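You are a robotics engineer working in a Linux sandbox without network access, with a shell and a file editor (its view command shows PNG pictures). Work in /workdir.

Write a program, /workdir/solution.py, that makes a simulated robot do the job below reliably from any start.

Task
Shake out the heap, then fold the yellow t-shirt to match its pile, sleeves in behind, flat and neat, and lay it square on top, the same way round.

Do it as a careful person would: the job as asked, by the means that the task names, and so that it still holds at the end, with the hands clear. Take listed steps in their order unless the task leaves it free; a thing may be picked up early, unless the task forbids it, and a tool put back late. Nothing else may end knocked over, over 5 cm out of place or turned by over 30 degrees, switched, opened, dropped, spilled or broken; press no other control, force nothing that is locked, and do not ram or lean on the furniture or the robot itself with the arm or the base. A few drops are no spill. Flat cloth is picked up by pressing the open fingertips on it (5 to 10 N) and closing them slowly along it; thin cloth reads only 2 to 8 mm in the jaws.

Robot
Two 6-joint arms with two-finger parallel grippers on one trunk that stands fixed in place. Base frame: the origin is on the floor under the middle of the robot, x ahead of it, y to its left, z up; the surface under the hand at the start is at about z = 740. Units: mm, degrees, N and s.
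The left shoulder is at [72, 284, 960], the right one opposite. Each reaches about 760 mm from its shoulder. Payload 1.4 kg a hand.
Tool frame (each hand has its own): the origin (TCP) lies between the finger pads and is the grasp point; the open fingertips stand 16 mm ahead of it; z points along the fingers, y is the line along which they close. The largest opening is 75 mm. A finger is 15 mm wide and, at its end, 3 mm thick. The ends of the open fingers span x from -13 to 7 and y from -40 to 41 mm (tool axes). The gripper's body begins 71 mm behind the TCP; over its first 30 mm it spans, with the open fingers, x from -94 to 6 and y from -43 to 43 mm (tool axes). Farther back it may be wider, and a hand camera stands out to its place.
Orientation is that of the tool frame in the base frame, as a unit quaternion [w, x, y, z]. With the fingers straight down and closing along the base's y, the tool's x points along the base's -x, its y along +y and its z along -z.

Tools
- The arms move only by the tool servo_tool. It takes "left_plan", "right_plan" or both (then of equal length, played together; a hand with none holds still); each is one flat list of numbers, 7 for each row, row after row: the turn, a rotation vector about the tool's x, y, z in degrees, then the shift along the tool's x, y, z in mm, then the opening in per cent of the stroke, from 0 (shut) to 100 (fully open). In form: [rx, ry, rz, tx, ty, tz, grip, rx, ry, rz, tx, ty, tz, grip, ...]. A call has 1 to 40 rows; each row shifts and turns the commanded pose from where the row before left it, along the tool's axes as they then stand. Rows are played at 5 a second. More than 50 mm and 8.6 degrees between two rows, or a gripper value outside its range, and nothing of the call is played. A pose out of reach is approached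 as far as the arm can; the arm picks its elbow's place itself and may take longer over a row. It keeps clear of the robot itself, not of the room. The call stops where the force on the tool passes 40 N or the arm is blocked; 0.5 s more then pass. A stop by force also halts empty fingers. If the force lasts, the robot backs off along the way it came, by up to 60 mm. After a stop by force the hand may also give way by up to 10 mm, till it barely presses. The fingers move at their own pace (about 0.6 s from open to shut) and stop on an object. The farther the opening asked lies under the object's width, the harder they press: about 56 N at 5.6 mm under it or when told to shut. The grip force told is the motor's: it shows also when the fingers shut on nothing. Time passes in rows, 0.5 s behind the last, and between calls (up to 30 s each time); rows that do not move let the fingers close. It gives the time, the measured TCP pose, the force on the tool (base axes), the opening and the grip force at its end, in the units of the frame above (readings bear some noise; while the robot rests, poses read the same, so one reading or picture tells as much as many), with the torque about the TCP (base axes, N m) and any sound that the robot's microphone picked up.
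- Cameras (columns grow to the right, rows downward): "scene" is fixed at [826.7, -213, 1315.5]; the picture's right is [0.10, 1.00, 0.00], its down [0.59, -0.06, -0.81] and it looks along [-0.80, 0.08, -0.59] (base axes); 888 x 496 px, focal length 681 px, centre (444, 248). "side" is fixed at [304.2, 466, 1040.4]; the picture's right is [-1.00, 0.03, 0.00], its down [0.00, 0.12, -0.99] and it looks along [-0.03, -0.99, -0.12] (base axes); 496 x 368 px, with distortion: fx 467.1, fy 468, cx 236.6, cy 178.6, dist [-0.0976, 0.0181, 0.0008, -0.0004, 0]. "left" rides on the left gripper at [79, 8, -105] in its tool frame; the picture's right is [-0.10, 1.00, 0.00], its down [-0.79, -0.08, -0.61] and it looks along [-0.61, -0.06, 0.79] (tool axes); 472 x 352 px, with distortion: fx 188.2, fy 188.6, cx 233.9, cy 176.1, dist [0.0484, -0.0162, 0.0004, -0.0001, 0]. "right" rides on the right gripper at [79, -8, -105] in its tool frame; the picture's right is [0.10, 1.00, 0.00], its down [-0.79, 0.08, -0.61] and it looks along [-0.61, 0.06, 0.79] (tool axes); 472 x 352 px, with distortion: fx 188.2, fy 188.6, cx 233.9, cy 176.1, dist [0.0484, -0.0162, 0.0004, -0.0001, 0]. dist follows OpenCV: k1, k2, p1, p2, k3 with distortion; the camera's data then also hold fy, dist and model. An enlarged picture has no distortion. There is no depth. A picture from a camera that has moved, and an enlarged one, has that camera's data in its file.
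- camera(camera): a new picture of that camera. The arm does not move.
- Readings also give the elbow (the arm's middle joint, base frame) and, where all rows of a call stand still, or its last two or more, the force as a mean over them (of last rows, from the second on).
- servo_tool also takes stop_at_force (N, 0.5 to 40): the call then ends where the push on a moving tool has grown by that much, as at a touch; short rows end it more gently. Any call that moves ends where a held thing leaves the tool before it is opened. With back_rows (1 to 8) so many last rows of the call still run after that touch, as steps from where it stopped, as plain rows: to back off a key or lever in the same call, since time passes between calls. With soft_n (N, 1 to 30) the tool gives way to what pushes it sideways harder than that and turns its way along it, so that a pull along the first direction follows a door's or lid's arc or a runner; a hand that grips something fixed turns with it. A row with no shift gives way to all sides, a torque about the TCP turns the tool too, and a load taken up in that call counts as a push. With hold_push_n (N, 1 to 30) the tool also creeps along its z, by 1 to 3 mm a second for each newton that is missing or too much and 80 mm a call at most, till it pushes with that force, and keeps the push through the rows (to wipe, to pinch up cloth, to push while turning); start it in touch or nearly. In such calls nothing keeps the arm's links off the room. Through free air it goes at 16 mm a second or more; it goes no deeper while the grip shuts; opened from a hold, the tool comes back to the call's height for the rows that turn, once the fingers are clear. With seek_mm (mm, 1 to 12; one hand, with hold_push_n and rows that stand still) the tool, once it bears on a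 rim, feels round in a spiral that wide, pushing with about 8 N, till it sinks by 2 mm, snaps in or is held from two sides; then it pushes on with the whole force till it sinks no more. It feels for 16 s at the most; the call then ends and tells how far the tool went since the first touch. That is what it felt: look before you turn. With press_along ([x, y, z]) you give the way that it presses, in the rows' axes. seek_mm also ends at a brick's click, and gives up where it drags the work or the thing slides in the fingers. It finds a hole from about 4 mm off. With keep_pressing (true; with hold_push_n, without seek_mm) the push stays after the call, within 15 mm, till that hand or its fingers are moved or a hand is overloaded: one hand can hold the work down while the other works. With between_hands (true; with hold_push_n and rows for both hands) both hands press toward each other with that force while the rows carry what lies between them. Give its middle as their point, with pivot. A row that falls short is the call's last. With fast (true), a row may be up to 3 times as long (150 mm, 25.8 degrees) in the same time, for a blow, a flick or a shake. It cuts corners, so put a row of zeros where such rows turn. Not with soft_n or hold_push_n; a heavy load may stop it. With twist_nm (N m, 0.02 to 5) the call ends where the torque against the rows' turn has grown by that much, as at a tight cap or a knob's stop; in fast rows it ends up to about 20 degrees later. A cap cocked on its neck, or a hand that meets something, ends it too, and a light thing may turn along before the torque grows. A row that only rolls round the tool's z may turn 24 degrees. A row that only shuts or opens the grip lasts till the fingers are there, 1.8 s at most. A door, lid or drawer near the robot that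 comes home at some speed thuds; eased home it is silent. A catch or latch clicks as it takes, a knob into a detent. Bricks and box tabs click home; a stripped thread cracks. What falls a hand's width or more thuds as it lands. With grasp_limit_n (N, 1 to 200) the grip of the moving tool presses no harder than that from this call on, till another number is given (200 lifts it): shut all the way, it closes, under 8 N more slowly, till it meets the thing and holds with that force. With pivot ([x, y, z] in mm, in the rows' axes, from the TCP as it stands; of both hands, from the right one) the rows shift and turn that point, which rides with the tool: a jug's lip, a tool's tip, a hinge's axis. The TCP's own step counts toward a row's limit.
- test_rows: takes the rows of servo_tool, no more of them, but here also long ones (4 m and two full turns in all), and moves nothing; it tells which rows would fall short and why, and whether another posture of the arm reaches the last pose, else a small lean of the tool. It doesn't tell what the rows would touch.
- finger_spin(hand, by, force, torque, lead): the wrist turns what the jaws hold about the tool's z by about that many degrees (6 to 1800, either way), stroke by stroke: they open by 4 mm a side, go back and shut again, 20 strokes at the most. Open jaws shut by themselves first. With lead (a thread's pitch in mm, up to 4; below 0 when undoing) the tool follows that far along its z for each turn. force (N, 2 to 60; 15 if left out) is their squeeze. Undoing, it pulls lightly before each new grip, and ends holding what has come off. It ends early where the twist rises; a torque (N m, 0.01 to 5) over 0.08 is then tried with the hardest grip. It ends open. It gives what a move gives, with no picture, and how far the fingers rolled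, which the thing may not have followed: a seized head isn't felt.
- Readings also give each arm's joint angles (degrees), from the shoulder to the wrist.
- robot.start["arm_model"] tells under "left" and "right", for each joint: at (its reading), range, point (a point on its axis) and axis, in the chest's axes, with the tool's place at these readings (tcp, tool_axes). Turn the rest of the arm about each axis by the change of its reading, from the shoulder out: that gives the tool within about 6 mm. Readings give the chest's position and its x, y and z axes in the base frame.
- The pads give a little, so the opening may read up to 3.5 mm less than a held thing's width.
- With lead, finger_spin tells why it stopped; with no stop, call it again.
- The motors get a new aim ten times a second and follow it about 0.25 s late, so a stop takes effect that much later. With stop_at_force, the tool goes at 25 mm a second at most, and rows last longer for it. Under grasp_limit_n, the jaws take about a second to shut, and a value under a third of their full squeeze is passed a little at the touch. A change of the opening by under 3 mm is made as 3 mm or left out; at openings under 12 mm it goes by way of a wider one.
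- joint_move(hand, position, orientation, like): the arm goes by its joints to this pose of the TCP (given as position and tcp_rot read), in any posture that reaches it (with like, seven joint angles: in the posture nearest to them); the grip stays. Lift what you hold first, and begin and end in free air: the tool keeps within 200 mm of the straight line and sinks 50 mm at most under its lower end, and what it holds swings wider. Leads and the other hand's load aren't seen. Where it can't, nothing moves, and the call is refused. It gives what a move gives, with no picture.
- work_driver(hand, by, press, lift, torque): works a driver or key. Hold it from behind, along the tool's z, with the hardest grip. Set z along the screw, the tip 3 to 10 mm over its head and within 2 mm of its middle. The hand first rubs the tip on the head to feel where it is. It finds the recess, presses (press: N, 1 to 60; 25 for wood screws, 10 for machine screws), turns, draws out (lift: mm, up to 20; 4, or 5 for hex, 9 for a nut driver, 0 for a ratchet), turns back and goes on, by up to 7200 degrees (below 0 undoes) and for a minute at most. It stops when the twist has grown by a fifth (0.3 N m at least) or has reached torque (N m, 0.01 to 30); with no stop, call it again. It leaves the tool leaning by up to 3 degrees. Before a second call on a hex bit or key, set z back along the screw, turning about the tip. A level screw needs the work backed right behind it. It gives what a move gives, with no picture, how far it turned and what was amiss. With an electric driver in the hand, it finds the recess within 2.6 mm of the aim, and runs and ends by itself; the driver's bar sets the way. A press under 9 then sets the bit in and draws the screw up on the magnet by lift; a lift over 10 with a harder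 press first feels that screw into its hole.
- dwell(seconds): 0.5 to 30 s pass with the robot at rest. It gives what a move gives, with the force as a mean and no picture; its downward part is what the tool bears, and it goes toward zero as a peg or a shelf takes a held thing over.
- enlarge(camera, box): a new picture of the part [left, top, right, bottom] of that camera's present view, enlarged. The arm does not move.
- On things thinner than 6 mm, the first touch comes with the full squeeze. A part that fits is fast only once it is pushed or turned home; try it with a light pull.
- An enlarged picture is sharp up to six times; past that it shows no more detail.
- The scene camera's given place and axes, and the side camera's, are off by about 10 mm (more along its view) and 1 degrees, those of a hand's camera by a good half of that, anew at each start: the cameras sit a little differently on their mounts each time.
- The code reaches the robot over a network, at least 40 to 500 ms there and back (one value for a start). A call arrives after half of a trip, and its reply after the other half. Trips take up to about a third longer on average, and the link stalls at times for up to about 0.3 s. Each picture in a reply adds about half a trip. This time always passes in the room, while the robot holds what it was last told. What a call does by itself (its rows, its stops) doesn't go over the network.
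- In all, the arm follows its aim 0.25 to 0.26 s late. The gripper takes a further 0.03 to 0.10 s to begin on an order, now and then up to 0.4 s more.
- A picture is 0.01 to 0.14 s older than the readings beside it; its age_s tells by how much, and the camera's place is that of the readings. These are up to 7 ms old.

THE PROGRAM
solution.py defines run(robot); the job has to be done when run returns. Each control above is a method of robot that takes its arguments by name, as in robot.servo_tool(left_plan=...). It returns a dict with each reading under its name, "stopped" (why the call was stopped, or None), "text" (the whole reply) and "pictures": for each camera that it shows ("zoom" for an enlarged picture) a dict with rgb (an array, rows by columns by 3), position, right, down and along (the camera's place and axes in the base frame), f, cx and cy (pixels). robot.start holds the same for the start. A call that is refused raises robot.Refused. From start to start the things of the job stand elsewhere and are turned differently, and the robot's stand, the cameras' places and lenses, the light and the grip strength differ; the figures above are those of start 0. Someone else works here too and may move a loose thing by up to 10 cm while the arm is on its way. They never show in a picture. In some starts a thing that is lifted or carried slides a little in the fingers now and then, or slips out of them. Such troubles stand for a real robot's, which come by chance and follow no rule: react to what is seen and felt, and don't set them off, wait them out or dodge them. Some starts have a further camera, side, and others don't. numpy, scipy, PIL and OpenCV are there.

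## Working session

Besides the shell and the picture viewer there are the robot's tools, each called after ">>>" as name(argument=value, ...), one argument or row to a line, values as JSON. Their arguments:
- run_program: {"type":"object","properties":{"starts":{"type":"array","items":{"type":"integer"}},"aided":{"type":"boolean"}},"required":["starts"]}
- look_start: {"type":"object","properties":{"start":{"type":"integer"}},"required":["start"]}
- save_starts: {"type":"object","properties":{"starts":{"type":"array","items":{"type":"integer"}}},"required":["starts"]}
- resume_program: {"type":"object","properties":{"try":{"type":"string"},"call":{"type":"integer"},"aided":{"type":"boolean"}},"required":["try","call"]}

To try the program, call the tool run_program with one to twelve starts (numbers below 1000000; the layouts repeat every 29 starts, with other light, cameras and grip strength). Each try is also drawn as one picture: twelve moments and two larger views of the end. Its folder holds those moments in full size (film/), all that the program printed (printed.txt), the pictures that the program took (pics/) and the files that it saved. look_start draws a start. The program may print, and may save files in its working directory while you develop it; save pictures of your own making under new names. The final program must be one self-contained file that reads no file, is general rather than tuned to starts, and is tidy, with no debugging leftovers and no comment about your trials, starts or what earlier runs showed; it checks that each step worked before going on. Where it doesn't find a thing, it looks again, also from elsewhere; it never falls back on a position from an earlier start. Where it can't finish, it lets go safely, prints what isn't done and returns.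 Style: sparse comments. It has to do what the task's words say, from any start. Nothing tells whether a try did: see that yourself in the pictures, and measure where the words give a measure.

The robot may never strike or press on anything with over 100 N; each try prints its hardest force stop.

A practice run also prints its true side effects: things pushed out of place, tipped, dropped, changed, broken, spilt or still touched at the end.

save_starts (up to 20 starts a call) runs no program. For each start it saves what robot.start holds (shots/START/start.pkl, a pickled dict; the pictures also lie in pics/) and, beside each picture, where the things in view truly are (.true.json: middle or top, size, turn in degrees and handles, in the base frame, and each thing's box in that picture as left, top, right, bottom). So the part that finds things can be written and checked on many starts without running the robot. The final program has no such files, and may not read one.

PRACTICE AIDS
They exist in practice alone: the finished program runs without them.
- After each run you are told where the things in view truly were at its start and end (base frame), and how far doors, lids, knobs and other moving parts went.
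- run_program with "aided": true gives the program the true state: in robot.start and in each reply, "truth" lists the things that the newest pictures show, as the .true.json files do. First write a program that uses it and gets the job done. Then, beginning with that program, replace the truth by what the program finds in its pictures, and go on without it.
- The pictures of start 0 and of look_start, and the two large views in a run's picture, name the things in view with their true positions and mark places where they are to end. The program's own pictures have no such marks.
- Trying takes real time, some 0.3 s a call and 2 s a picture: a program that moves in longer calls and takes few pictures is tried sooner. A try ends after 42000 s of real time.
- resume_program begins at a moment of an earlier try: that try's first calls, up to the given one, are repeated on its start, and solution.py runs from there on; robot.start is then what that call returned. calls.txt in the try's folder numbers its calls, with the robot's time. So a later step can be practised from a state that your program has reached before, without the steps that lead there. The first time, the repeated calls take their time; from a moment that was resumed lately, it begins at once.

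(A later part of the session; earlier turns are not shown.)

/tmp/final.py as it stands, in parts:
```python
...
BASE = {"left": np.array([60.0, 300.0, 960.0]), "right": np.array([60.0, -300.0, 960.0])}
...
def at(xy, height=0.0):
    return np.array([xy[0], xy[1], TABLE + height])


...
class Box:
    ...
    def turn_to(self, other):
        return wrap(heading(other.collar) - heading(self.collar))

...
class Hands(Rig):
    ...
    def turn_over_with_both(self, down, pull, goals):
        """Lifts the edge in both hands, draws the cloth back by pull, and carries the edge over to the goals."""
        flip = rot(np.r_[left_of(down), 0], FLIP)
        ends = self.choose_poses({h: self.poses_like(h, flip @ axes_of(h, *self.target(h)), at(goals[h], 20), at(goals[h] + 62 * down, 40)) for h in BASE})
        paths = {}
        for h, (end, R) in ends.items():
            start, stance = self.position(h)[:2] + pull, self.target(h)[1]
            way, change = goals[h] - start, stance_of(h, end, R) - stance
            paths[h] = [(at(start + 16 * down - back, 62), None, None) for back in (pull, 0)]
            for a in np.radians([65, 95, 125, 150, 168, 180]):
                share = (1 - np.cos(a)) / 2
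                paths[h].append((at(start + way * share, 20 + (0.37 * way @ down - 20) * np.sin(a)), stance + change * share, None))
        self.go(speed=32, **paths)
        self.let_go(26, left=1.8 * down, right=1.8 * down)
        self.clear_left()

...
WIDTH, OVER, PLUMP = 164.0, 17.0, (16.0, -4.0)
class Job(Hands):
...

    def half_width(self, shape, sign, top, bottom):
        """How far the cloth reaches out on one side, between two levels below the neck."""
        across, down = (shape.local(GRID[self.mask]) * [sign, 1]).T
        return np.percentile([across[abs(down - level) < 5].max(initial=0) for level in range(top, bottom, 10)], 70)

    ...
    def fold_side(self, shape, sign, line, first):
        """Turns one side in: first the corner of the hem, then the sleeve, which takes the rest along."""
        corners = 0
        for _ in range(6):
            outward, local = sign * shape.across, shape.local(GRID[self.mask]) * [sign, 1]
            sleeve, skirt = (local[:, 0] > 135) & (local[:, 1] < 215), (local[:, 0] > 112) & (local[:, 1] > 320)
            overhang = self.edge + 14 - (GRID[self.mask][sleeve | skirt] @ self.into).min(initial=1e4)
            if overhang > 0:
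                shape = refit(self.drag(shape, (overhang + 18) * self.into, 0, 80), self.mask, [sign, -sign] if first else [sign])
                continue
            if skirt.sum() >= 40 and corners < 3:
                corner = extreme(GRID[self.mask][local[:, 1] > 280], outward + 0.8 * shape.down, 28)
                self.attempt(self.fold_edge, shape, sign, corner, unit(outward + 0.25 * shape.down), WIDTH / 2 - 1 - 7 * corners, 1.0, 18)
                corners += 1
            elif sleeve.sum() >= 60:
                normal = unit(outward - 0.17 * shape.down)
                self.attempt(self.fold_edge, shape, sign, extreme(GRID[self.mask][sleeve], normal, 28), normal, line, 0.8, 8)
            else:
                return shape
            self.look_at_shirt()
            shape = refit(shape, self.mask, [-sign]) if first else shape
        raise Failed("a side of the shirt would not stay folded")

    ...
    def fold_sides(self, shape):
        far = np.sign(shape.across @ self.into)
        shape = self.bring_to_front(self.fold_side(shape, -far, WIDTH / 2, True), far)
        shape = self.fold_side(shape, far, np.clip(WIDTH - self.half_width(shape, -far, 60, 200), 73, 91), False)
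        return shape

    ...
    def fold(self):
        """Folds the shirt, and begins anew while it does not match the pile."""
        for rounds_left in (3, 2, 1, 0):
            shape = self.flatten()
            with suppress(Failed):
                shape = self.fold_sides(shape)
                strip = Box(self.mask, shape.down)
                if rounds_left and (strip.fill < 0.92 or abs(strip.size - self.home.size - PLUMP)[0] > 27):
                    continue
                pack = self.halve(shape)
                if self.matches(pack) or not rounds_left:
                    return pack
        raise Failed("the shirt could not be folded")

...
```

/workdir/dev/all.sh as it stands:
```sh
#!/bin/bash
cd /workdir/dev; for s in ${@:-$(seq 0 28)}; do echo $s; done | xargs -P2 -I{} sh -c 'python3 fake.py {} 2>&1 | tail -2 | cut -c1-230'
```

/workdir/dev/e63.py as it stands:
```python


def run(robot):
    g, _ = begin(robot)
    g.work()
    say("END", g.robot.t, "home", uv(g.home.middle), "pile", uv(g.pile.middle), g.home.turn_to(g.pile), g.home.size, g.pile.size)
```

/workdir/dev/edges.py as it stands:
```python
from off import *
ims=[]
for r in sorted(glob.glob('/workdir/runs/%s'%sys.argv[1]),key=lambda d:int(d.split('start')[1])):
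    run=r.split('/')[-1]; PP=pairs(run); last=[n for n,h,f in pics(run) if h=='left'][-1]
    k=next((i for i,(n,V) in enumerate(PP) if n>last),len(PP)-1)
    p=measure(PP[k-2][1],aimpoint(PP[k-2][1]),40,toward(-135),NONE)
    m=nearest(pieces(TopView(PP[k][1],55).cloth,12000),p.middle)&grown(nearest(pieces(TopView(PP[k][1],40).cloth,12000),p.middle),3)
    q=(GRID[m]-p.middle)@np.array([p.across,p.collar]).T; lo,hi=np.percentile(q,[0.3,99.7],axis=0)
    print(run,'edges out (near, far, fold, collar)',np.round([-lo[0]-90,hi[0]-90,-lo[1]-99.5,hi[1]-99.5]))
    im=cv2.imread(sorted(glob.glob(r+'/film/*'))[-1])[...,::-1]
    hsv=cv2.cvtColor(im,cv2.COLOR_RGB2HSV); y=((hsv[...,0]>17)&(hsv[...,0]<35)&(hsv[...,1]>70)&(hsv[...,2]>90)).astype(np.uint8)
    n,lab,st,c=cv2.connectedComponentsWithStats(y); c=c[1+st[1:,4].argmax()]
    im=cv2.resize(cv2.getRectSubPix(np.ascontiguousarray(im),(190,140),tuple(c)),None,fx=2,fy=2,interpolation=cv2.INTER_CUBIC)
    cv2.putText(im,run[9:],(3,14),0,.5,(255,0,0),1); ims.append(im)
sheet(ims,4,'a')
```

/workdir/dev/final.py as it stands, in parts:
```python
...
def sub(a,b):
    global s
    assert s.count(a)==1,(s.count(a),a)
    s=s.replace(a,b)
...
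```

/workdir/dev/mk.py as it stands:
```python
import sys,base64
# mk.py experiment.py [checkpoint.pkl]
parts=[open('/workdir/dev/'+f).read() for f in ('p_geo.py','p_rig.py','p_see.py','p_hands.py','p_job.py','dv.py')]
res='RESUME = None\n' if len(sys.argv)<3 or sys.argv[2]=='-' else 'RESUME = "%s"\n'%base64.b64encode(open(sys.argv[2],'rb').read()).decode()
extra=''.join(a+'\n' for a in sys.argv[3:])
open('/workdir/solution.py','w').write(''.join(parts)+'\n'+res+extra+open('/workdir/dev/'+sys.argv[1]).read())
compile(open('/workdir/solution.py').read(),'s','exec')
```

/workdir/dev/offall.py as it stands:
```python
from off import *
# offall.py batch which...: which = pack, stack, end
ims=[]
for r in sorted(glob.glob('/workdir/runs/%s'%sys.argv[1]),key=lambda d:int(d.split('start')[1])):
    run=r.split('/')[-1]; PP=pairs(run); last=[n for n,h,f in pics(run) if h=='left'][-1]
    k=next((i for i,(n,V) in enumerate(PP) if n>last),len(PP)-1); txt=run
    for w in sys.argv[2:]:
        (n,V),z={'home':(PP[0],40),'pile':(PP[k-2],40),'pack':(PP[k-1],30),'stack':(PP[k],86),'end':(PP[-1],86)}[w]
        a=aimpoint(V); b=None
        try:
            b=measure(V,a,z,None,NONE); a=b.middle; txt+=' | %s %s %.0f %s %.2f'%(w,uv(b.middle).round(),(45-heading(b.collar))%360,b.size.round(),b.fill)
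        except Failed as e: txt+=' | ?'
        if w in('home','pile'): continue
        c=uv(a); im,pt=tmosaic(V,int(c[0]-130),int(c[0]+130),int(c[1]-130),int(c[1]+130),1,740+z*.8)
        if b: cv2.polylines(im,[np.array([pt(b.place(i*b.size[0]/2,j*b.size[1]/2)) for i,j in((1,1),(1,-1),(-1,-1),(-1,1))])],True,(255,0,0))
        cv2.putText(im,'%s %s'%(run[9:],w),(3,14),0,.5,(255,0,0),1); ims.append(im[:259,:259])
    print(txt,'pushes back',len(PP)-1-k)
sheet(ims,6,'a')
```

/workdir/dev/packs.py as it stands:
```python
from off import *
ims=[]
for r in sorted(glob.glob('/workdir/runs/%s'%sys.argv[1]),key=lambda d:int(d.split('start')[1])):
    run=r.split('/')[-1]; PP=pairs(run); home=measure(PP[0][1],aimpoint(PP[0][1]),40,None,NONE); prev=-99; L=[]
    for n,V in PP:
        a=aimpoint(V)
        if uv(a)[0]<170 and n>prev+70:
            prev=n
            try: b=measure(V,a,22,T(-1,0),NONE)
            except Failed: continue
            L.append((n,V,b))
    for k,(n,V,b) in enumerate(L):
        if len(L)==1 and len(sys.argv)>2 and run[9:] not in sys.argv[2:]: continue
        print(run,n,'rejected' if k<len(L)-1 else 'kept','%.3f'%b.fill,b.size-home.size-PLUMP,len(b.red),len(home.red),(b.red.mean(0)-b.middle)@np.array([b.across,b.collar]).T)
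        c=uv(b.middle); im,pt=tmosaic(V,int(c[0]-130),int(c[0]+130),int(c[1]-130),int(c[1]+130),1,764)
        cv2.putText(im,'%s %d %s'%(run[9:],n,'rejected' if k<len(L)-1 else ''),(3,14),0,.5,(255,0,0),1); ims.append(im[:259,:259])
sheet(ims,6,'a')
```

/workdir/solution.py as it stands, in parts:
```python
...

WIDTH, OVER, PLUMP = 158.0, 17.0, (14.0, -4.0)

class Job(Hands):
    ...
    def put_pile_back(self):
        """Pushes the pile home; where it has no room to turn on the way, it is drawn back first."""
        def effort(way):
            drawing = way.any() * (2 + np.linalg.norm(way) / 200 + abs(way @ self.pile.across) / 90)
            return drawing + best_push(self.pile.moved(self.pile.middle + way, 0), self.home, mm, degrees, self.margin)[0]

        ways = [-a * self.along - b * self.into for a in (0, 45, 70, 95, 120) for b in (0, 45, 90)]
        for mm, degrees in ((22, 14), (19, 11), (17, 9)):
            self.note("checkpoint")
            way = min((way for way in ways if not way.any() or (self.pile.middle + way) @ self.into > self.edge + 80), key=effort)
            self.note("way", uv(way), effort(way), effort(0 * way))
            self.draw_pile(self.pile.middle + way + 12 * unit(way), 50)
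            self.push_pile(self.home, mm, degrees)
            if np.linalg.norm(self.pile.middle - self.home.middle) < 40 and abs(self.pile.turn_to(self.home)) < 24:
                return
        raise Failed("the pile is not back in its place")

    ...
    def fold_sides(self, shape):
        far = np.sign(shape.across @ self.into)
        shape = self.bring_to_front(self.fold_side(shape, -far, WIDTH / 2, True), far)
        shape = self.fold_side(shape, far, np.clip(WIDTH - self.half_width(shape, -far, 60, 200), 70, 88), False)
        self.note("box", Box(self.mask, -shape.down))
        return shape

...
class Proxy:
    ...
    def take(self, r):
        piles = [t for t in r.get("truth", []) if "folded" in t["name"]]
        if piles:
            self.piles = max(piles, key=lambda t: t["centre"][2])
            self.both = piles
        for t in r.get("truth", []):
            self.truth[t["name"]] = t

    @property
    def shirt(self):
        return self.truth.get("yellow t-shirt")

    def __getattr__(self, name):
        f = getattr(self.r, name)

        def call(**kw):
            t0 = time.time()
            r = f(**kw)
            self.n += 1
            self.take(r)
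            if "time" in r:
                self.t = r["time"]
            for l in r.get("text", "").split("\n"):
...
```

View /workdir/v/a.jpg

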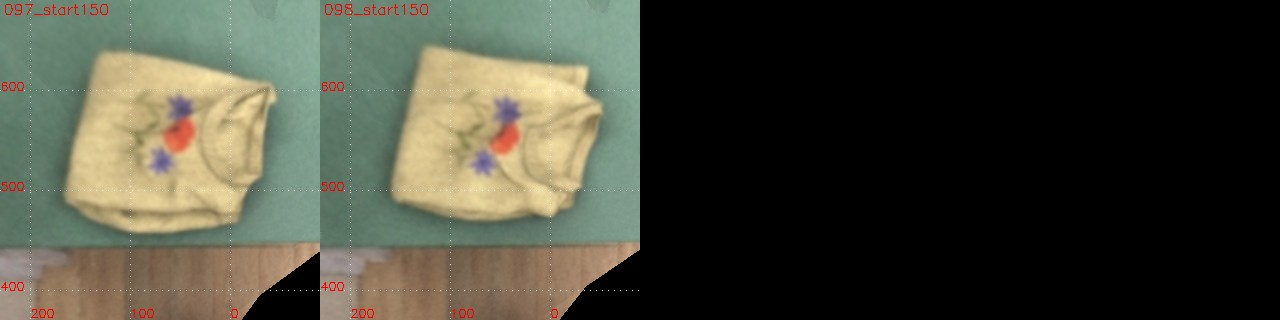

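```bash
cd /workdir/dev && python3 - <<'EOF'
from ed import *
sub(H,'''            paths[h] = [(at(start + 16 * down - back, 62), None, None) for back in (pull, 0)]
''','''            sag = np.interp(np.linalg.norm(start + way / 2 - BASE[h][:2]), [580, 675], [0, 20])
            paths[h] = [(at(start + 16 * down - back, 62 + sag), None, None) for back in (pull, 0)]
''')
sub(H,'20 + (0.37 * way @ down - 20) * np.sin(a))','20 + (0.37 * way @ down - 20 + sag) * np.sin(a))')
sub(J,'WIDTH, OVER, PLUMP = 158.0, 17.0, (14.0, -4.0)','OVER, PLUMP = 17.0, (14.0, -4.0)')
sub(J,'''    def half_width(self, shape, sign, top, bottom):
''','''    @property
    def crease(self):
        """How far from the shirt's middle a side is turned in; the fold comes out narrower where the arm reaches far."""
        return np.interp(self.edge, [400, 450], [80, 86])

    def half_width(self, shape, sign, top, bottom):
''')
sub(J,'WIDTH / 2 - 1 - 7 * corners','self.crease - 1 - 7 * corners')
sub(J,'self.fold_side(shape, -far, WIDTH / 2, True)','self.fold_side(shape, -far, self.crease, True)')
sub(J,'np.clip(WIDTH - self.half_width(shape, -far, 60, 200), 70, 88)','self.crease + np.clip(self.crease - self.half_width(shape, -far, 60, 200), -9, 9)')
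sub(J,'abs(strip.size - self.home.size - PLUMP)[0] > 27','abs(strip.size[0] - self.home.size[0] - 6) > 26')
sub(J,'''        for mm, degrees in ((22, 14), (19, 11), (17, 9)):
''','''        for mm, degrees, allowed in ((22, 14, 0.78), (19, 11, 0.84), (17, 9, 0.92)):
''')
sub(J,'if np.linalg.norm(self.pile.middle - self.home.middle) < 40 and abs(self.pile.turn_to(self.home)) < 24:','if max(np.linalg.norm(self.pile.middle - self.home.middle) / 50, abs(self.pile.turn_to(self.home)) / 30) < allowed:')
EOF
grep -n WIDTH p_*.py fake.py; python3 mk.py e63.py && ./all.sh 0 5 19 28; python3 final.py && mkdir -p old/c21b && cp p_*.py ../solution.py old/c21b/; diff old/c21a/solution.py ../solution.py
```

```text
start 5 ['END 329.5999999999999 home [456. 605.] pile [442. 608.] -1.2730293273925781 [177. 197.] [139. 169.]'] pushes 4 slides 2
start 0 ['END 360.1999999999999 home [474. 641.] pile [459. 635.] -2.8218841552734375 [181. 197.] [138. 170.]'] pushes 4 slides 1
start 28 ['END 316.7999999999998 home [488. 516.] pile [473. 511.] -0.4296112060546875 [176. 195.] [136. 170.]'] pushes 4 slides 1
start 19 ['END 369.1999999999997 home [378. 697.] pile [371. 697.] -3.012783050537138 [170. 203.] [142. 166.]'] pushes 4 slides 2
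unused: []
attrs never read: set()
1608 lines, longest 165
1032c1032,1033
<             paths[h] = [(at(start + 16 * down - back, 62), None, None) for back in (pull, 0)]
---
>             sag = np.interp(np.linalg.norm(start + way / 2 - BASE[h][:2]), [580, 675], [0, 20])
>             paths[h] = [(at(start + 16 * down - back, 62 + sag), None, None) for back in (pull, 0)]
1035c1036
<                 paths[h].append((at(start + way * share, 20 + (0.37 * way @ down - 20) * np.sin(a)), stance + change * share, None))
---
>                 paths[h].append((at(start + way * share, 20 + (0.37 * way @ down - 20 + sag) * np.sin(a)), stance + change * share, None))
1163c1164
< WIDTH, OVER, PLUMP = 158.0, 17.0, (14.0, -4.0)
---
> OVER, PLUMP = 17.0, (14.0, -4.0)
1283c1284
<             return drawing + best_push(self.pile.moved(self.pile.middle + way, 0), self.home, 22, 14, self.margin)[0]
---
>             return drawing + best_push(self.pile.moved(self.pile.middle + way, 0), self.home, mm, degrees, self.margin)[0]
1286c1287
<         for _ in range(3):
---
>         for mm, degrees, allowed in ((22, 14, 0.78), (19, 11, 0.84), (17, 9, 0.92)):
1289,1290c1290,1291
<             self.push_pile(self.home, 22, 14)
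<             if np.linalg.norm(self.pile.middle - self.home.middle) < 40 and abs(self.pile.turn_to(self.home)) < 24:
---
>             self.push_pile(self.home, mm, degrees)
>             if max(np.linalg.norm(self.pile.middle - self.home.middle) / 50, abs(self.pile.turn_to(self.home)) / 30) < allowed:
1436a1438,1442
>     @property
>     def crease(self):
>         """How far from the shirt's middle a side is turned in; the fold comes out narrower where the arm reaches far."""
>         return np.interp(self.edge, [400, 450], [80, 86])
> 
1481c1487
<                 self.attempt(self.fold_edge, shape, sign, corner, unit(outward + 0.25 * shape.down), WIDTH / 2 - 1 - 7 * corners, 1.0, 18)
---
>                 self.attempt(self.fold_edge, shape, sign, corner, unit(outward + 0.25 * shape.down), self.crease - 1 - 7 * corners, 1.0, 18)
1507,1508c1513,1514
<         shape = self.bring_to_front(self.fold_side(shape, -far, WIDTH / 2, True), far)
<         shape = self.fold_side(shape, far, np.clip(WIDTH - self.half_width(shape, -far, 60, 200), 70, 88), False)
---
>         shape = self.bring_to_front(self.fold_side(shape, -far, self.crease, True), far)
>         shape = self.fold_side(shape, far, self.crease + np.clip(self.crease - self.half_width(shape, -far, 60, 200), -9, 9), False)
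1512,1513c1518,1519
<         """Whether the folded shirt is square, as large as those on the pile, and shows its print in the middle."""
<         centred = len(pack.red) > 80 and np.linalg.norm(pack.red.mean(0) - pack.middle) < 23
---
>         """Whether the folded shirt is square, as large as those on the pile, and shows its print uncreased in the middle."""
>         centred = len(pack.red) > 0.7 * len(self.home.red) and np.linalg.norm(pack.red.mean(0) - pack.middle) < 23
1523c1529
<                 if rounds_left and (strip.fill < 0.92 or abs(strip.size - self.home.size - PLUMP)[0] > 27):
---
>                 if rounds_left and (strip.fill < 0.92 or abs(strip.size[0] - self.home.size[0] - 6) > 26):
```

```bash
cd /workdir/dev && python3 packs.py '0[89][0469]_start1??' 2>/dev/null | grep kept | python3 -c "
import sys,re
R=[]
for l in sys.stdin:
    m=re.search(r'\] (\d+) (\d+) \[',l); R.append((round(int(m[1])/int(m[2]),2),l[9:12]))
print(sorted(R))"
```

```text
[(0.2, '150'), (0.5, '141'), (0.77, '105'), (0.81, '126'), (0.84, '107'), (0.94, '106'), (0.95, '124'), (0.97, '128'), (0.98, '136'), (0.99, '127'), (1.05, '102'), (1.06, '116'), (1.07, '120'), (1.1, '122'), (1.11, '138'), (1.12, '118'), (1.16, '101'), (1.16, '109'), (1.18, '143'), (1.18, '144'), (1.19, '119'), (1.19, '125'), (1.21, '129'), (1.21, '148'), (1.22, '147'), (1.25, '114'), (1.25, '123'), (1.26, '135'), (1.27, '110'), (1.27, '145'), (1.28, '115'), (1.28, '132'), (1.29, '137'), (1.3, '121'), (1.3, '142'), (1.32, '140'), (1.32, '146'), (1.33, '113'), (1.36, '104'), (1.38, '111'), (1.38, '112'), (1.39, '108'), (1.45, '149'), (1.48, '103'), (1.51, '117'), (1.53, '100')]
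```

>>> run_program(
  starts=[151,152,153,154,156,157,158,159,164,165,166,179],
  aided=false,
)

```text
start 151: the program ran to its end; ended at 660 s after 421 calls; force stops 0; side effects: none; picture: runs/099_start151/film.png
truly, at the start (base frame, mm): yellow t-shirt middle [436.0, -279.0, 773.0], its own corners (two of the hem, then the upper outer ends) [[361.0, -224.0, 750.0], [400.0, -298.0, 741.0], [445.0, -381.0, 745.0], [468.0, -188.0, 741.0]], the middle of its top edge [524.0, -309.0, 745.0], 21% lying open; steel pot middle [233.0, -502.0, 768.0], turned 135.0 degrees; door middle [511.0, 511.0, 999.0], turned to 0.0 degrees (shut 0.0, open 100.0); brass sieve middle [171.0, -543.0, 764.0], turned 135.0 degrees; splash ring middle [133.0, -602.0, 747.0], turned 135.0 degrees; washer lid middle [54.0, -624.0, 750.0], turned 135.0 degrees; wooden caddy middle [286.0, -711.0, 756.0], turned -135.0 degrees
truly, at the end (base frame, mm): yellow t-shirt middle [771.0, -159.0, 795.0], its own corners (two of the hem, then the upper outer ends) [[809.0, -187.0, 786.0], [792.0, -203.0, 788.0], [775.0, -124.0, 801.0], [749.0, -169.0, 785.0]], the middle of its top edge [835.0, -240.0, 784.0], 26% lying open; door middle [511.0, 511.0, 999.0], turned to 0.0 degrees (shut 0.0, open 100.0); folded yellow t-shirt middle [775.0, -172.0, 770.0], turned -143.0 degrees; folded yellow t-shirt middle [772.0, -166.0, 750.0], turned -143.0 degrees; door lever middle [715.0, 306.0, 1021.0], turned to -0.0 degrees (shut 0.0, open 40.0)
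truly, parts that move: door turns from 0 (shut) to 100 (open) degrees: 0 at the start, 0 to 0 on the way, 0 at the end; door lever turns from 0 (shut) to 40 (open) degrees: -0 at the start, -0 to -0 on the way, -0 at the end

start 152: the program ran to its end; ended at 588 s after 464 calls; force stops 0; side effects: none; picture: runs/099_start152/film.png
truly, at the start (base frame, mm): yellow t-shirt middle [401.0, -243.0, 773.0], its own corners (two of the hem, then the upper outer ends) [[326.0, -189.0, 750.0], [365.0, -263.0, 741.0], [410.0, -346.0, 745.0], [432.0, -153.0, 741.0]], the middle of its top edge [488.0, -274.0, 745.0], 21% lying open; steel pot middle [198.0, -467.0, 768.0], turned 135.0 degrees; brass sieve middle [136.0, -508.0, 764.0], turned 135.0 degrees; splash ring middle [98.0, -567.0, 747.0], turned 135.0 degrees; wooden caddy middle [251.0, -675.0, 756.0], turned -135.0 degrees; washer lid middle [19.0, -589.0, 750.0], turned 135.0 degrees
truly, at the end (base frame, mm): yellow t-shirt middle [774.0, -74.0, 794.0], its own corners (two of the hem, then the upper outer ends) [[844.0, -122.0, 790.0], [798.0, -134.0, 788.0], [806.0, -58.0, 800.0], [765.0, -58.0, 786.0]], the middle of its top edge [799.0, -158.0, 793.0], 28% lying open; door middle [475.0, 546.0, 999.0], turned to 0.0 degrees (shut 0.0, open 100.0); folded yellow t-shirt middle [767.0, -87.0, 770.0], turned -159.0 degrees; folded yellow t-shirt middle [766.0, -76.0, 750.0], turned -161.0 degrees; door lever middle [679.0, 342.0, 1021.0], turned to -0.0 degrees (shut 0.0, open 40.0)
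truly, parts that move: door turns from 0 (shut) to 100 (open) degrees: 0 at the start, 0 to 0 on the way, 0 at the end; door lever turns from 0 (shut) to 40 (open) degrees: -0 at the start, -0 to -0 on the way, -0 at the end

start 153: the program ran to its end; ended at 513 s after 346 calls; force stops 0; side effects: none; picture: runs/099_start153/film.png
truly, at the start (base frame, mm): yellow t-shirt middle [434.0, -209.0, 773.0], its own corners (two of the hem, then the upper outer ends) [[509.0, -264.0, 750.0], [469.0, -190.0, 741.0], [424.0, -107.0, 745.0], [402.0, -300.0, 741.0]], the middle of its top edge [346.0, -178.0, 745.0], 21% lying open; steel pot middle [233.0, -431.0, 768.0], turned 135.0 degrees; brass sieve middle [171.0, -472.0, 764.0], turned 135.0 degrees; splash ring middle [133.0, -532.0, 747.0], turned 135.0 degrees; washer lid middle [54.0, -554.0, 750.0], turned 135.0 degrees; wooden caddy middle [286.0, -640.0, 756.0], turned -135.0 degrees
truly, at the end (base frame, mm): yellow t-shirt middle [752.0, 0.0, 795.0], its own corners (two of the hem, then the upper outer ends) [[812.0, 11.0, 789.0], [781.0, -24.0, 786.0], [801.0, -30.0, 799.0], [744.0, -54.0, 793.0]], the middle of its top edge [833.0, -55.0, 782.0], 26% lying open; folded yellow t-shirt middle [745.0, -20.0, 770.0], turned -126.0 degrees; door middle [511.0, 581.0, 999.0], turned to 0.0 degrees (shut 0.0, open 100.0); folded yellow t-shirt middle [744.0, -14.0, 750.0], turned -126.0 degrees; door lever middle [715.0, 377.0, 1021.0], turned to -0.0 degrees (shut 0.0, open 40.0)
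truly, parts that move: door turns from 0 (shut) to 100 (open) degrees: 0 at the start, 0 to 0 on the way, 0 at the end; door lever turns from 0 (shut) to 40 (open) degrees: -0 at the start, -0 to -0 on the way, -0 at the end

start 154: the program ran to its end; ended at 417 s after 333 calls; force stops 0; side effects: none; picture: runs/099_start154/film.png
truly, at the start (base frame, mm): yellow t-shirt middle [401.0, -243.0, 773.0], its own corners (two of the hem, then the upper outer ends) [[326.0, -189.0, 750.0], [365.0, -263.0, 741.0], [410.0, -346.0, 745.0], [432.0, -153.0, 741.0]], the middle of its top edge [488.0, -274.0, 745.0], 21% lying open; steel pot middle [198.0, -467.0, 768.0], turned 135.0 degrees; door middle [475.0, 546.0, 999.0], turned to 0.0 degrees (shut 0.0, open 100.0); brass sieve middle [136.0, -508.0, 764.0], turned 135.0 degrees; door lever middle [679.0, 342.0, 1021.0], turned to -0.0 degrees (shut 0.0, open 40.0); splash ring middle [98.0, -567.0, 747.0], turned 135.0 degrees; washer lid middle [19.0, -589.0, 750.0], turned 135.0 degrees; wooden caddy middle [251.0, -675.0, 756.0], turned -135.0 degrees
truly, at the end (base frame, mm): yellow t-shirt middle [784.0, -112.0, 794.0], its own corners (two of the hem, then the upper outer ends) [[836.0, -182.0, 784.0], [753.0, -187.0, 789.0], [762.0, -179.0, 798.0], [762.0, -112.0, 787.0]], the middle of its top edge [808.0, -212.0, 784.0], 30% lying open; door middle [475.0, 546.0, 999.0], turned to 0.0 degrees (shut 0.0, open 100.0); folded yellow t-shirt middle [779.0, -121.0, 770.0], turned -170.0 degrees; folded yellow t-shirt middle [770.0, -108.0, 750.0], turned -174.0 degrees; door lever middle [679.0, 342.0, 1021.0], turned to -0.0 degrees (shut 0.0, open 40.0)
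truly, parts that move: door turns from 0 (shut) to 100 (open) degrees: 0 at the start, 0 to 0 on the way, 0 at the end; door lever turns from 0 (shut) to 40 (open) degrees: -0 at the start, -0 to -0 on the way, -0 at the end

start 156: the program ran to its end; ended at 680 s after 388 calls; force stops 1, the hardest at 40 N; side effects: none; picture: runs/099_start156/film.png
truly, at the start (base frame, mm): yellow t-shirt middle [401.0, -243.0, 773.0], its own corners (two of the hem, then the upper outer ends) [[326.0, -189.0, 750.0], [365.0, -263.0, 741.0], [410.0, -346.0, 745.0], [432.0, -153.0, 741.0]], the middle of its top edge [488.0, -274.0, 745.0], 21% lying open; steel pot middle [198.0, -467.0, 768.0], turned 135.0 degrees; brass sieve middle [136.0, -508.0, 764.0], turned 135.0 degrees; splash ring middle [98.0, -567.0, 747.0], turned 135.0 degrees; wooden caddy middle [251.0, -675.0, 756.0], turned -135.0 degrees
truly, at the end (base frame, mm): yellow t-shirt middle [730.0, -21.0, 794.0], its own corners (two of the hem, then the upper outer ends) [[785.0, -70.0, 786.0], [783.0, -96.0, 790.0], [736.0, 16.0, 796.0], [722.0, -9.0, 786.0]], the middle of its top edge [789.0, -84.0, 789.0], 29% lying open; door middle [475.0, 546.0, 999.0], turned to 0.0 degrees (shut 0.0, open 100.0); folded yellow t-shirt middle [750.0, -26.0, 770.0], turned -131.0 degrees; folded yellow t-shirt middle [748.0, -19.0, 750.0], turned -132.0 degrees; door lever middle [679.0, 342.0, 1021.0], turned to -0.0 degrees (shut 0.0, open 40.0)
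truly, parts that move: door turns from 0 (shut) to 100 (open) degrees: 0 at the start, 0 to 0 on the way, 0 at the end; door lever turns from 0 (shut) to 40 (open) degrees: -0 at the start, -0 to -0 on the way, -0 at the end

start 157: the program ran to its end; ended at 449 s after 301 calls; force stops 0; side effects: none; picture: runs/099_start157/film.png
truly, at the start (base frame, mm): yellow t-shirt middle [398.0, -245.0, 773.0], its own corners (two of the hem, then the upper outer ends) [[473.0, -299.0, 750.0], [434.0, -225.0, 741.0], [389.0, -142.0, 745.0], [367.0, -335.0, 741.0]], the middle of its top edge [311.0, -214.0, 745.0], 21% lying open; steel pot middle [198.0, -467.0, 768.0], turned 135.0 degrees; brass sieve middle [136.0, -508.0, 764.0], turned 135.0 degrees; splash ring middle [98.0, -567.0, 747.0], turned 135.0 degrees; washer lid middle [19.0, -589.0, 750.0], turned 135.0 degrees; wooden caddy middle [251.0, -675.0, 756.0], turned -135.0 degrees
truly, at the end (base frame, mm): yellow t-shirt middle [676.0, -27.0, 793.0], its own corners (two of the hem, then the upper outer ends) [[743.0, -67.0, 787.0], [697.0, -85.0, 793.0], [706.0, 4.0, 805.0], [678.0, -61.0, 785.0]], the middle of its top edge [728.0, -96.0, 787.0], 29% lying open; door middle [475.0, 546.0, 999.0], turned to 0.0 degrees (shut 0.0, open 100.0); folded yellow t-shirt middle [688.0, -36.0, 770.0], turned -138.0 degrees; folded yellow t-shirt middle [684.0, -31.0, 750.0], turned -139.0 degrees; door lever middle [679.0, 342.0, 1021.0], turned to -0.0 degrees (shut 0.0, open 40.0)
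truly, parts that move: door turns from 0 (shut) to 100 (open) degrees: 0 at the start, 0 to 0 on the way, 0 at the end; door lever turns from 0 (shut) to 40 (open) degrees: -0 at the start, -0 to -0 on the way, -0 at the end

start 158: the program ran to its end; ended at 501 s after 297 calls; force stops 0; side effects: none; picture: runs/099_start158/film.png
truly, at the start (base frame, mm): yellow t-shirt middle [398.0, -245.0, 773.0], its own corners (two of the hem, then the upper outer ends) [[473.0, -299.0, 750.0], [434.0, -225.0, 741.0], [389.0, -142.0, 745.0], [367.0, -335.0, 741.0]], the middle of its top edge [311.0, -214.0, 745.0], 21% lying open; steel pot middle [198.0, -467.0, 768.0], turned 135.0 degrees; brass sieve middle [136.0, -508.0, 764.0], turned 135.0 degrees; splash ring middle [98.0, -567.0, 747.0], turned 135.0 degrees; wooden caddy middle [251.0, -675.0, 756.0], turned -135.0 degrees; washer lid middle [19.0, -589.0, 750.0], turned 135.0 degrees
truly, at the end (base frame, mm): yellow t-shirt middle [750.0, -113.0, 793.0], its own corners (two of the hem, then the upper outer ends) [[801.0, -162.0, 790.0], [760.0, -177.0, 787.0], [794.0, -85.0, 800.0], [739.0, -128.0, 785.0]], the middle of its top edge [791.0, -201.0, 789.0], 29% lying open; door middle [475.0, 546.0, 999.0], turned to 0.0 degrees (shut 0.0, open 100.0); folded yellow t-shirt middle [758.0, -125.0, 770.0], turned -147.0 degrees; folded yellow t-shirt middle [756.0, -117.0, 750.0], turned -148.0 degrees; door lever middle [679.0, 342.0, 1021.0], turned to -0.0 degrees (shut 0.0, open 40.0)
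truly, parts that move: door turns from 0 (shut) to 100 (open) degrees: 0 at the start, 0 to 0 on the way, 0 at the end; door lever turns from 0 (shut) to 40 (open) degrees: -0 at the start, -0 to -0 on the way, -0 at the end

start 159: the program ran to its end; ended at 530 s after 378 calls; force stops 0; side effects: none; picture: runs/099_start159/film.png
truly, at the start (base frame, mm): yellow t-shirt middle [401.0, -243.0, 773.0], its own corners (two of the hem, then the upper outer ends) [[326.0, -189.0, 750.0], [365.0, -263.0, 741.0], [410.0, -346.0, 745.0], [432.0, -153.0, 741.0]], the middle of its top edge [488.0, -274.0, 745.0], 21% lying open; steel pot middle [198.0, -467.0, 768.0], turned 135.0 degrees; brass sieve middle [136.0, -508.0, 764.0], turned 135.0 degrees; splash ring middle [98.0, -567.0, 747.0], turned 135.0 degrees; washer lid middle [19.0, -589.0, 750.0], turned 135.0 degrees; wooden caddy middle [251.0, -675.0, 756.0], turned -135.0 degrees
truly, at the end (base frame, mm): yellow t-shirt middle [731.0, -56.0, 794.0], its own corners (two of the hem, then the upper outer ends) [[805.0, -73.0, 792.0], [768.0, -127.0, 788.0], [773.0, -50.0, 803.0], [709.0, -86.0, 786.0]], the middle of its top edge [797.0, -111.0, 786.0], 28% lying open; door middle [475.0, 546.0, 999.0], turned to 0.0 degrees (shut 0.0, open 100.0); folded yellow t-shirt middle [744.0, -61.0, 770.0], turned -125.0 degrees; folded yellow t-shirt middle [743.0, -52.0, 750.0], turned -127.0 degrees; door lever middle [679.0, 342.0, 1021.0], turned to -0.0 degrees (shut 0.0, open 40.0)
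truly, parts that move: door turns from 0 (shut) to 100 (open) degrees: 0 at the start, 0 to 0 on the way, 0 at the end; door lever turns from 0 (shut) to 40 (open) degrees: -0 at the start, -0 to -0 on the way, -0 at the end

start 164: the program ran to its end; ended at 497 s after 378 calls; force stops 0; side effects: none; picture: runs/099_start164/film.png
truly, at the start (base frame, mm): yellow t-shirt middle [365.0, -349.0, 773.0], its own corners (two of the hem, then the upper outer ends) [[290.0, -295.0, 750.0], [330.0, -369.0, 741.0], [375.0, -452.0, 745.0], [397.0, -259.0, 741.0]], the middle of its top edge [453.0, -380.0, 745.0], 21% lying open; steel pot middle [163.0, -573.0, 768.0], turned 135.0 degrees; brass sieve middle [100.0, -614.0, 764.0], turned 135.0 degrees
truly, at the end (base frame, mm): yellow t-shirt middle [765.0, -213.0, 793.0], its own corners (two of the hem, then the upper outer ends) [[840.0, -210.0, 790.0], [821.0, -270.0, 791.0], [798.0, -236.0, 787.0], [827.0, -222.0, 791.0]], the middle of its top edge [823.0, -278.0, 795.0], 31% lying open; door middle [440.0, 440.0, 999.0], turned to 0.0 degrees (shut 0.0, open 100.0); folded yellow t-shirt middle [757.0, -209.0, 770.0], turned -124.0 degrees; door lever middle [644.0, 236.0, 1021.0], turned to -0.0 degrees (shut 0.0, open 40.0); folded yellow t-shirt middle [744.0, -222.0, 750.0], turned -132.0 degrees
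truly, parts that move: door turns from 0 (shut) to 100 (open) degrees: 0 at the start, 0 to 0 on the way, 0 at the end; door lever turns from 0 (shut) to 40 (open) degrees: -0 at the start, -0 to -0 on the way, -0 at the end

start 165: the program ran to its end; ended at 446 s after 299 calls; force stops 0; side effects: none; picture: runs/099_start165/film.png
truly, at the start (base frame, mm): yellow t-shirt middle [398.0, -245.0, 773.0], its own corners (two of the hem, then the upper outer ends) [[473.0, -299.0, 750.0], [434.0, -225.0, 741.0], [389.0, -142.0, 745.0], [367.0, -335.0, 741.0]], the middle of its top edge [311.0, -214.0, 745.0], 21% lying open; steel pot middle [198.0, -467.0, 768.0], turned 135.0 degrees; brass sieve middle [136.0, -508.0, 764.0], turned 135.0 degrees; wooden caddy middle [251.0, -675.0, 756.0], turned -135.0 degrees; splash ring middle [98.0, -567.0, 747.0], turned 135.0 degrees; washer lid middle [19.0, -589.0, 750.0], turned 135.0 degrees
truly, at the end (base frame, mm): yellow t-shirt middle [667.0, -33.0, 793.0], its own corners (two of the hem, then the upper outer ends) [[751.0, -59.0, 789.0], [719.0, -101.0, 791.0], [683.0, -60.0, 797.0], [643.0, -36.0, 785.0]], the middle of its top edge [736.0, -76.0, 786.0], 30% lying open; door middle [475.0, 546.0, 999.0], turned to 0.0 degrees (shut 0.0, open 100.0); folded yellow t-shirt middle [675.0, -43.0, 770.0], turned -129.0 degrees; folded yellow t-shirt middle [673.0, -35.0, 750.0], turned -130.0 degrees; door lever middle [679.0, 342.0, 1021.0], turned to -0.0 degrees (shut 0.0, open 40.0)
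truly, parts that move: door turns from 0 (shut) to 100 (open) degrees: 0 at the start, 0 to 0 on the way, 0 at the end; door lever turns from 0 (shut) to 40 (open) degrees: -0 at the start, -0 to -0 on the way, -0 at the end

start 166: the program ran to its end; ended at 489 s after 324 calls; force stops 0; side effects: none; picture: runs/099_start166/film.png
truly, at the start (base frame, mm): yellow t-shirt middle [365.0, -349.0, 773.0], its own corners (two of the hem, then the upper outer ends) [[290.0, -295.0, 750.0], [330.0, -369.0, 741.0], [375.0, -452.0, 745.0], [397.0, -259.0, 741.0]], the middle of its top edge [453.0, -380.0, 745.0], 21% lying open; steel pot middle [163.0, -573.0, 768.0], turned 135.0 degrees; door lever middle [644.0, 236.0, 1021.0], turned to -0.0 degrees (shut 0.0, open 40.0)
truly, at the end (base frame, mm): yellow t-shirt middle [681.0, -222.0, 795.0], its own corners (two of the hem, then the upper outer ends) [[727.0, -245.0, 786.0], [709.0, -284.0, 790.0], [689.0, -245.0, 786.0], [686.0, -218.0, 785.0]], the middle of its top edge [743.0, -303.0, 785.0], 27% lying open; door middle [440.0, 440.0, 999.0], turned to 0.0 degrees (shut 0.0, open 100.0); folded yellow t-shirt middle [683.0, -225.0, 770.0], turned -142.0 degrees; folded yellow t-shirt middle [681.0, -217.0, 750.0], turned -143.0 degrees; door lever middle [644.0, 236.0, 1021.0], turned to -0.0 degrees (shut 0.0, open 40.0)
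truly, parts that move: door lever turns from 0 (shut) to 40 (open) degrees: -0 at the start, -0 to -0 on the way, -0 at the end; door turns from 0 (shut) to 100 (open) degrees: 0 at the start, 0 to 0 on the way, 0 at the end

start 179: the program ran to its end; ended at 424 s after 333 calls; force stops 0; side effects: none; picture: runs/099_start179/film.png
truly, at the start (base frame, mm): yellow t-shirt middle [434.0, -351.0, 773.0], its own corners (two of the hem, then the upper outer ends) [[509.0, -405.0, 750.0], [469.0, -331.0, 741.0], [424.0, -248.0, 745.0], [402.0, -441.0, 741.0]], the middle of its top edge [346.0, -320.0, 745.0], 21% lying open; steel pot middle [233.0, -573.0, 768.0], turned 135.0 degrees; brass sieve middle [171.0, -614.0, 764.0], turned 135.0 degrees; splash ring middle [133.0, -673.0, 747.0], turned 135.0 degrees; wooden caddy middle [286.0, -781.0, 756.0], turned -135.0 degrees
truly, at the end (base frame, mm): yellow t-shirt middle [757.0, -85.0, 792.0], its own corners (two of the hem, then the upper outer ends) [[817.0, -103.0, 789.0], [780.0, -138.0, 794.0], [807.0, -87.0, 798.0], [777.0, -110.0, 785.0]], the middle of its top edge [792.0, -180.0, 784.0], 31% lying open; door middle [511.0, 440.0, 999.0], turned to 0.0 degrees (shut 0.0, open 100.0); folded yellow t-shirt middle [749.0, -92.0, 770.0], turned -143.0 degrees; folded yellow t-shirt middle [748.0, -85.0, 750.0], turned -144.0 degrees; door lever middle [715.0, 236.0, 1021.0], turned to -0.0 degrees (shut 0.0, open 40.0)
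truly, parts that move: door turns from 0 (shut) to 100 (open) degrees: 0 at the start, 0 to 0 on the way, 0 at the end; door lever turns from 0 (shut) to 40 (open) degrees: -0 at the start, -0 to -0 on the way, -0 at the end
```

```bash
cd /workdir/dev && cat > t099.py <<'EOF'
import numpy as np
np.set_printoptions(precision=0,suppress=True)
D={151:((771,-159),(835,-240),(775,-172),-143,(772,-166)),152:((774,-74),(799,-158),(767,-87),-159,(766,-76)),153:((752,0),(833,-55),(745,-20),-126,(744,-14)),154:((784,-112),(808,-212),(779,-121),-170,(770,-108)),
156:((730,-21),(789,-84),(750,-26),-131,(748,-19)),157:((676,-27),(728,-96),(688,-36),-138,(684,-31)),158:((750,-113),(791,-201),(758,-125),-147,(756,-117)),159:((731,-56),(797,-111),(744,-61),-125,(743,-52)),
164:((765,-213),(823,-278),(757,-209),-124,(744,-222)),165:((667,-33),(736,-76),(675,-43),-129,(673,-35)),166:((681,-222),(743,-303),(683,-225),-142,(681,-217)),179:((757,-85),(792,-180),(749,-92),-143,(748,-85))}
for k,(m,n,p,y,lo) in D.items():
    t=np.radians(y+90); c=np.array([np.cos(t),np.sin(t)]); M=np.array([[-c[1],c[0]],c]); L=lambda q:M@(np.array(q)-p)
    print(k,'mid',L(m),'neck',L(n),'lower shirt',L(lo))
EOF
python3 t099.py; python3 edges.py '099_*'; python3 offall.py '099_*' home pack stack end; cat ../runs/099_*/printed.txt
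```

```text
151 mid [  5. -13.] neck [ 7. 90.] lower shirt [ 1. -7.]
152 mid [ 11. -10.] neck [ 4. 78.] lower shirt [  3. -11.]
153 mid [20. -6.] neck [23. 92.] lower shirt [ 4. -4.]
154 mid [ 6. -8.] neck [13. 95.] lower shirt [ -7. -14.]
156 mid [ -9. -18.] neck [-18.  67.] lower shirt [ 4. -6.]
157 mid [ -3. -15.] neck [-10.  71.] lower shirt [ 0. -6.]
158 mid [ -0. -14.] neck [-14.  82.] lower shirt [ 3. -8.]
159 mid [ -3. -14.] neck [-11.  72.] lower shirt [ 7. -6.]
164 mid [1. 9.] neck [-20.  93.] lower shirt [-18.  -4.]
165 mid [  3. -13.] neck [13. 68.] lower shirt [ 5. -7.]
166 mid [ 0. -4.] neck [-1. 98.] lower shirt [ 3. -8.]
179 mid [11. -1.] neck [-19.  96.] lower shirt [ 3. -6.]
099_start151 edges out (near, far, fold, collar) [-1.  7.  4.  2.]
099_start152 edges out (near, far, fold, collar) [-2.  7. -4.  9.]
099_start153 edges out (near, far, fold, collar) [-2. 18. -4.  2.]
099_start154 edges out (near, far, fold, collar) [ 2. 13. -1.  1.]
099_start156 edges out (near, far, fold, collar) [ 7. -4. 10.  6.]
099_start157 edges out (near, far, fold, collar) [ 6. -1.  5.  0.]
099_start158 edges out (near, far, fold, collar) [10. 10.  3. -1.]
099_start159 edges out (near, far, fold, collar) [  20.    5.  277. -254.]
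099_start164 edges out (near, far, fold, collar) [  5.  18. -18.  20.]
099_start165 edges out (near, far, fold, collar) [ 7. 10. -2.  2.]
099_start166 edges out (near, far, fold, collar) [ 4.  7. -7.  3.]
099_start179 edges out (near, far, fold, collar) [ 2. 18. -9.  6.]
099_start151 | home [422. 655.] 103 [168. 197.] 0.94 | pack [ 43. 504.] 189 [177. 190.] 0.91 | stack [278. 543.] 183 [175. 181.] 0.96 | end [438. 658.] 101 [190. 192.] 0.93 pushes back 2
099_start152 | home [482. 629.] 117 [163. 188.] 0.95 | pack [ 71. 469.] 178 [167. 190.] 0.93 | stack [309. 465.] 168 [173. 182.] 0.95 | end [486. 604.] 115 [177. 184.] 0.93 pushes back 2
099_start153 | home [503. 525.] 78 [160. 191.] 0.94 | pack [ 57. 478.] 189 [157. 174.] 0.95 | stack [302. 522.] 171 [183. 175.] 0.93 | end [513. 531.] 85 [185. 186.] 0.91 pushes back 2
099_start154 | home [476. 641.] 118 [154. 186.] 0.95 | pack [ 68. 482.] 188 [190. 188.] 0.91 | stack [307. 522.] 185 [181. 176.] 0.96 | end [470. 646.] 129 [201. 184.] 0.91 pushes back 2
099_start156 | home [509. 556.] 98 [169. 197.] 0.95 | pack [ 53. 477.] 173 [185. 189.] 0.91 | stack [282. 422.] 170 [178. 190.] 0.92 | end [516. 540.] 91 [181. 187.] 0.90 pushes back 2
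099_start157 | home [447. 488.] 90 [160. 192.] 0.95 | pack [ 58. 428.] 178 [188. 182.] 0.92 | stack [298. 433.] 176 [174. 183.] 0.94 | end [451. 487.] 98 [169. 176.] 0.97 pushes back 2
099_start158 | home [442. 616.] 98 [162. 192.] 0.94 | pack [ 62. 452.] 175 [192. 183.] 0.93 | stack [310. 448.] 163 [184. 180.] 0.94 | end [445. 609.] 105 [177. 176.] 0.94 pushes back 2
099_start159 | home [485. 534.] 82 [164. 194.] 0.94 | pack [ 57. 450.] 182 [172. 182.] 0.94 | stack [319. 452.] 162 [165. 183.] 0.96 | end [479. 536.] 83 [168. 176.] 0.95 pushes back 3
099_start164 | home [378. 689.] 71 [165. 193.] 0.94 | pack [ 38. 538.] 98 [189. 188.] 0.92 | stack [264. 583.] 180 [188. 180.] 0.92 | end [386. 680.] 261 [204. 202.] 0.90 pushes back 4
099_start165 | home [445. 501.] 85 [162. 193.] 0.94 | pack [ 64. 472.] 180 [182. 185.] 0.93 | stack [311. 472.] 166 [181. 179.] 0.95 | end [448. 493.] 82 [182. 186.] 0.93 pushes back 2
099_start166 | home [334. 652.] 90 [164. 192.] 0.94 | pack [ 45. 514.] 198 [188. 180.] 0.90 | stack [276. 593.] 186 [175. 172.] 0.94 | end [323. 634.] 96 [177. 190.] 0.91 pushes back 2
099_start179 | home [455. 588.] 88 [162. 193.] 0.94 | pack [ 66. 574.] 183 [185. 180.] 0.92 | stack [311. 598.] 175 [177. 175.] 0.97 | end [467. 585.] 193 [184. 175.] 0.96 pushes back 3
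```

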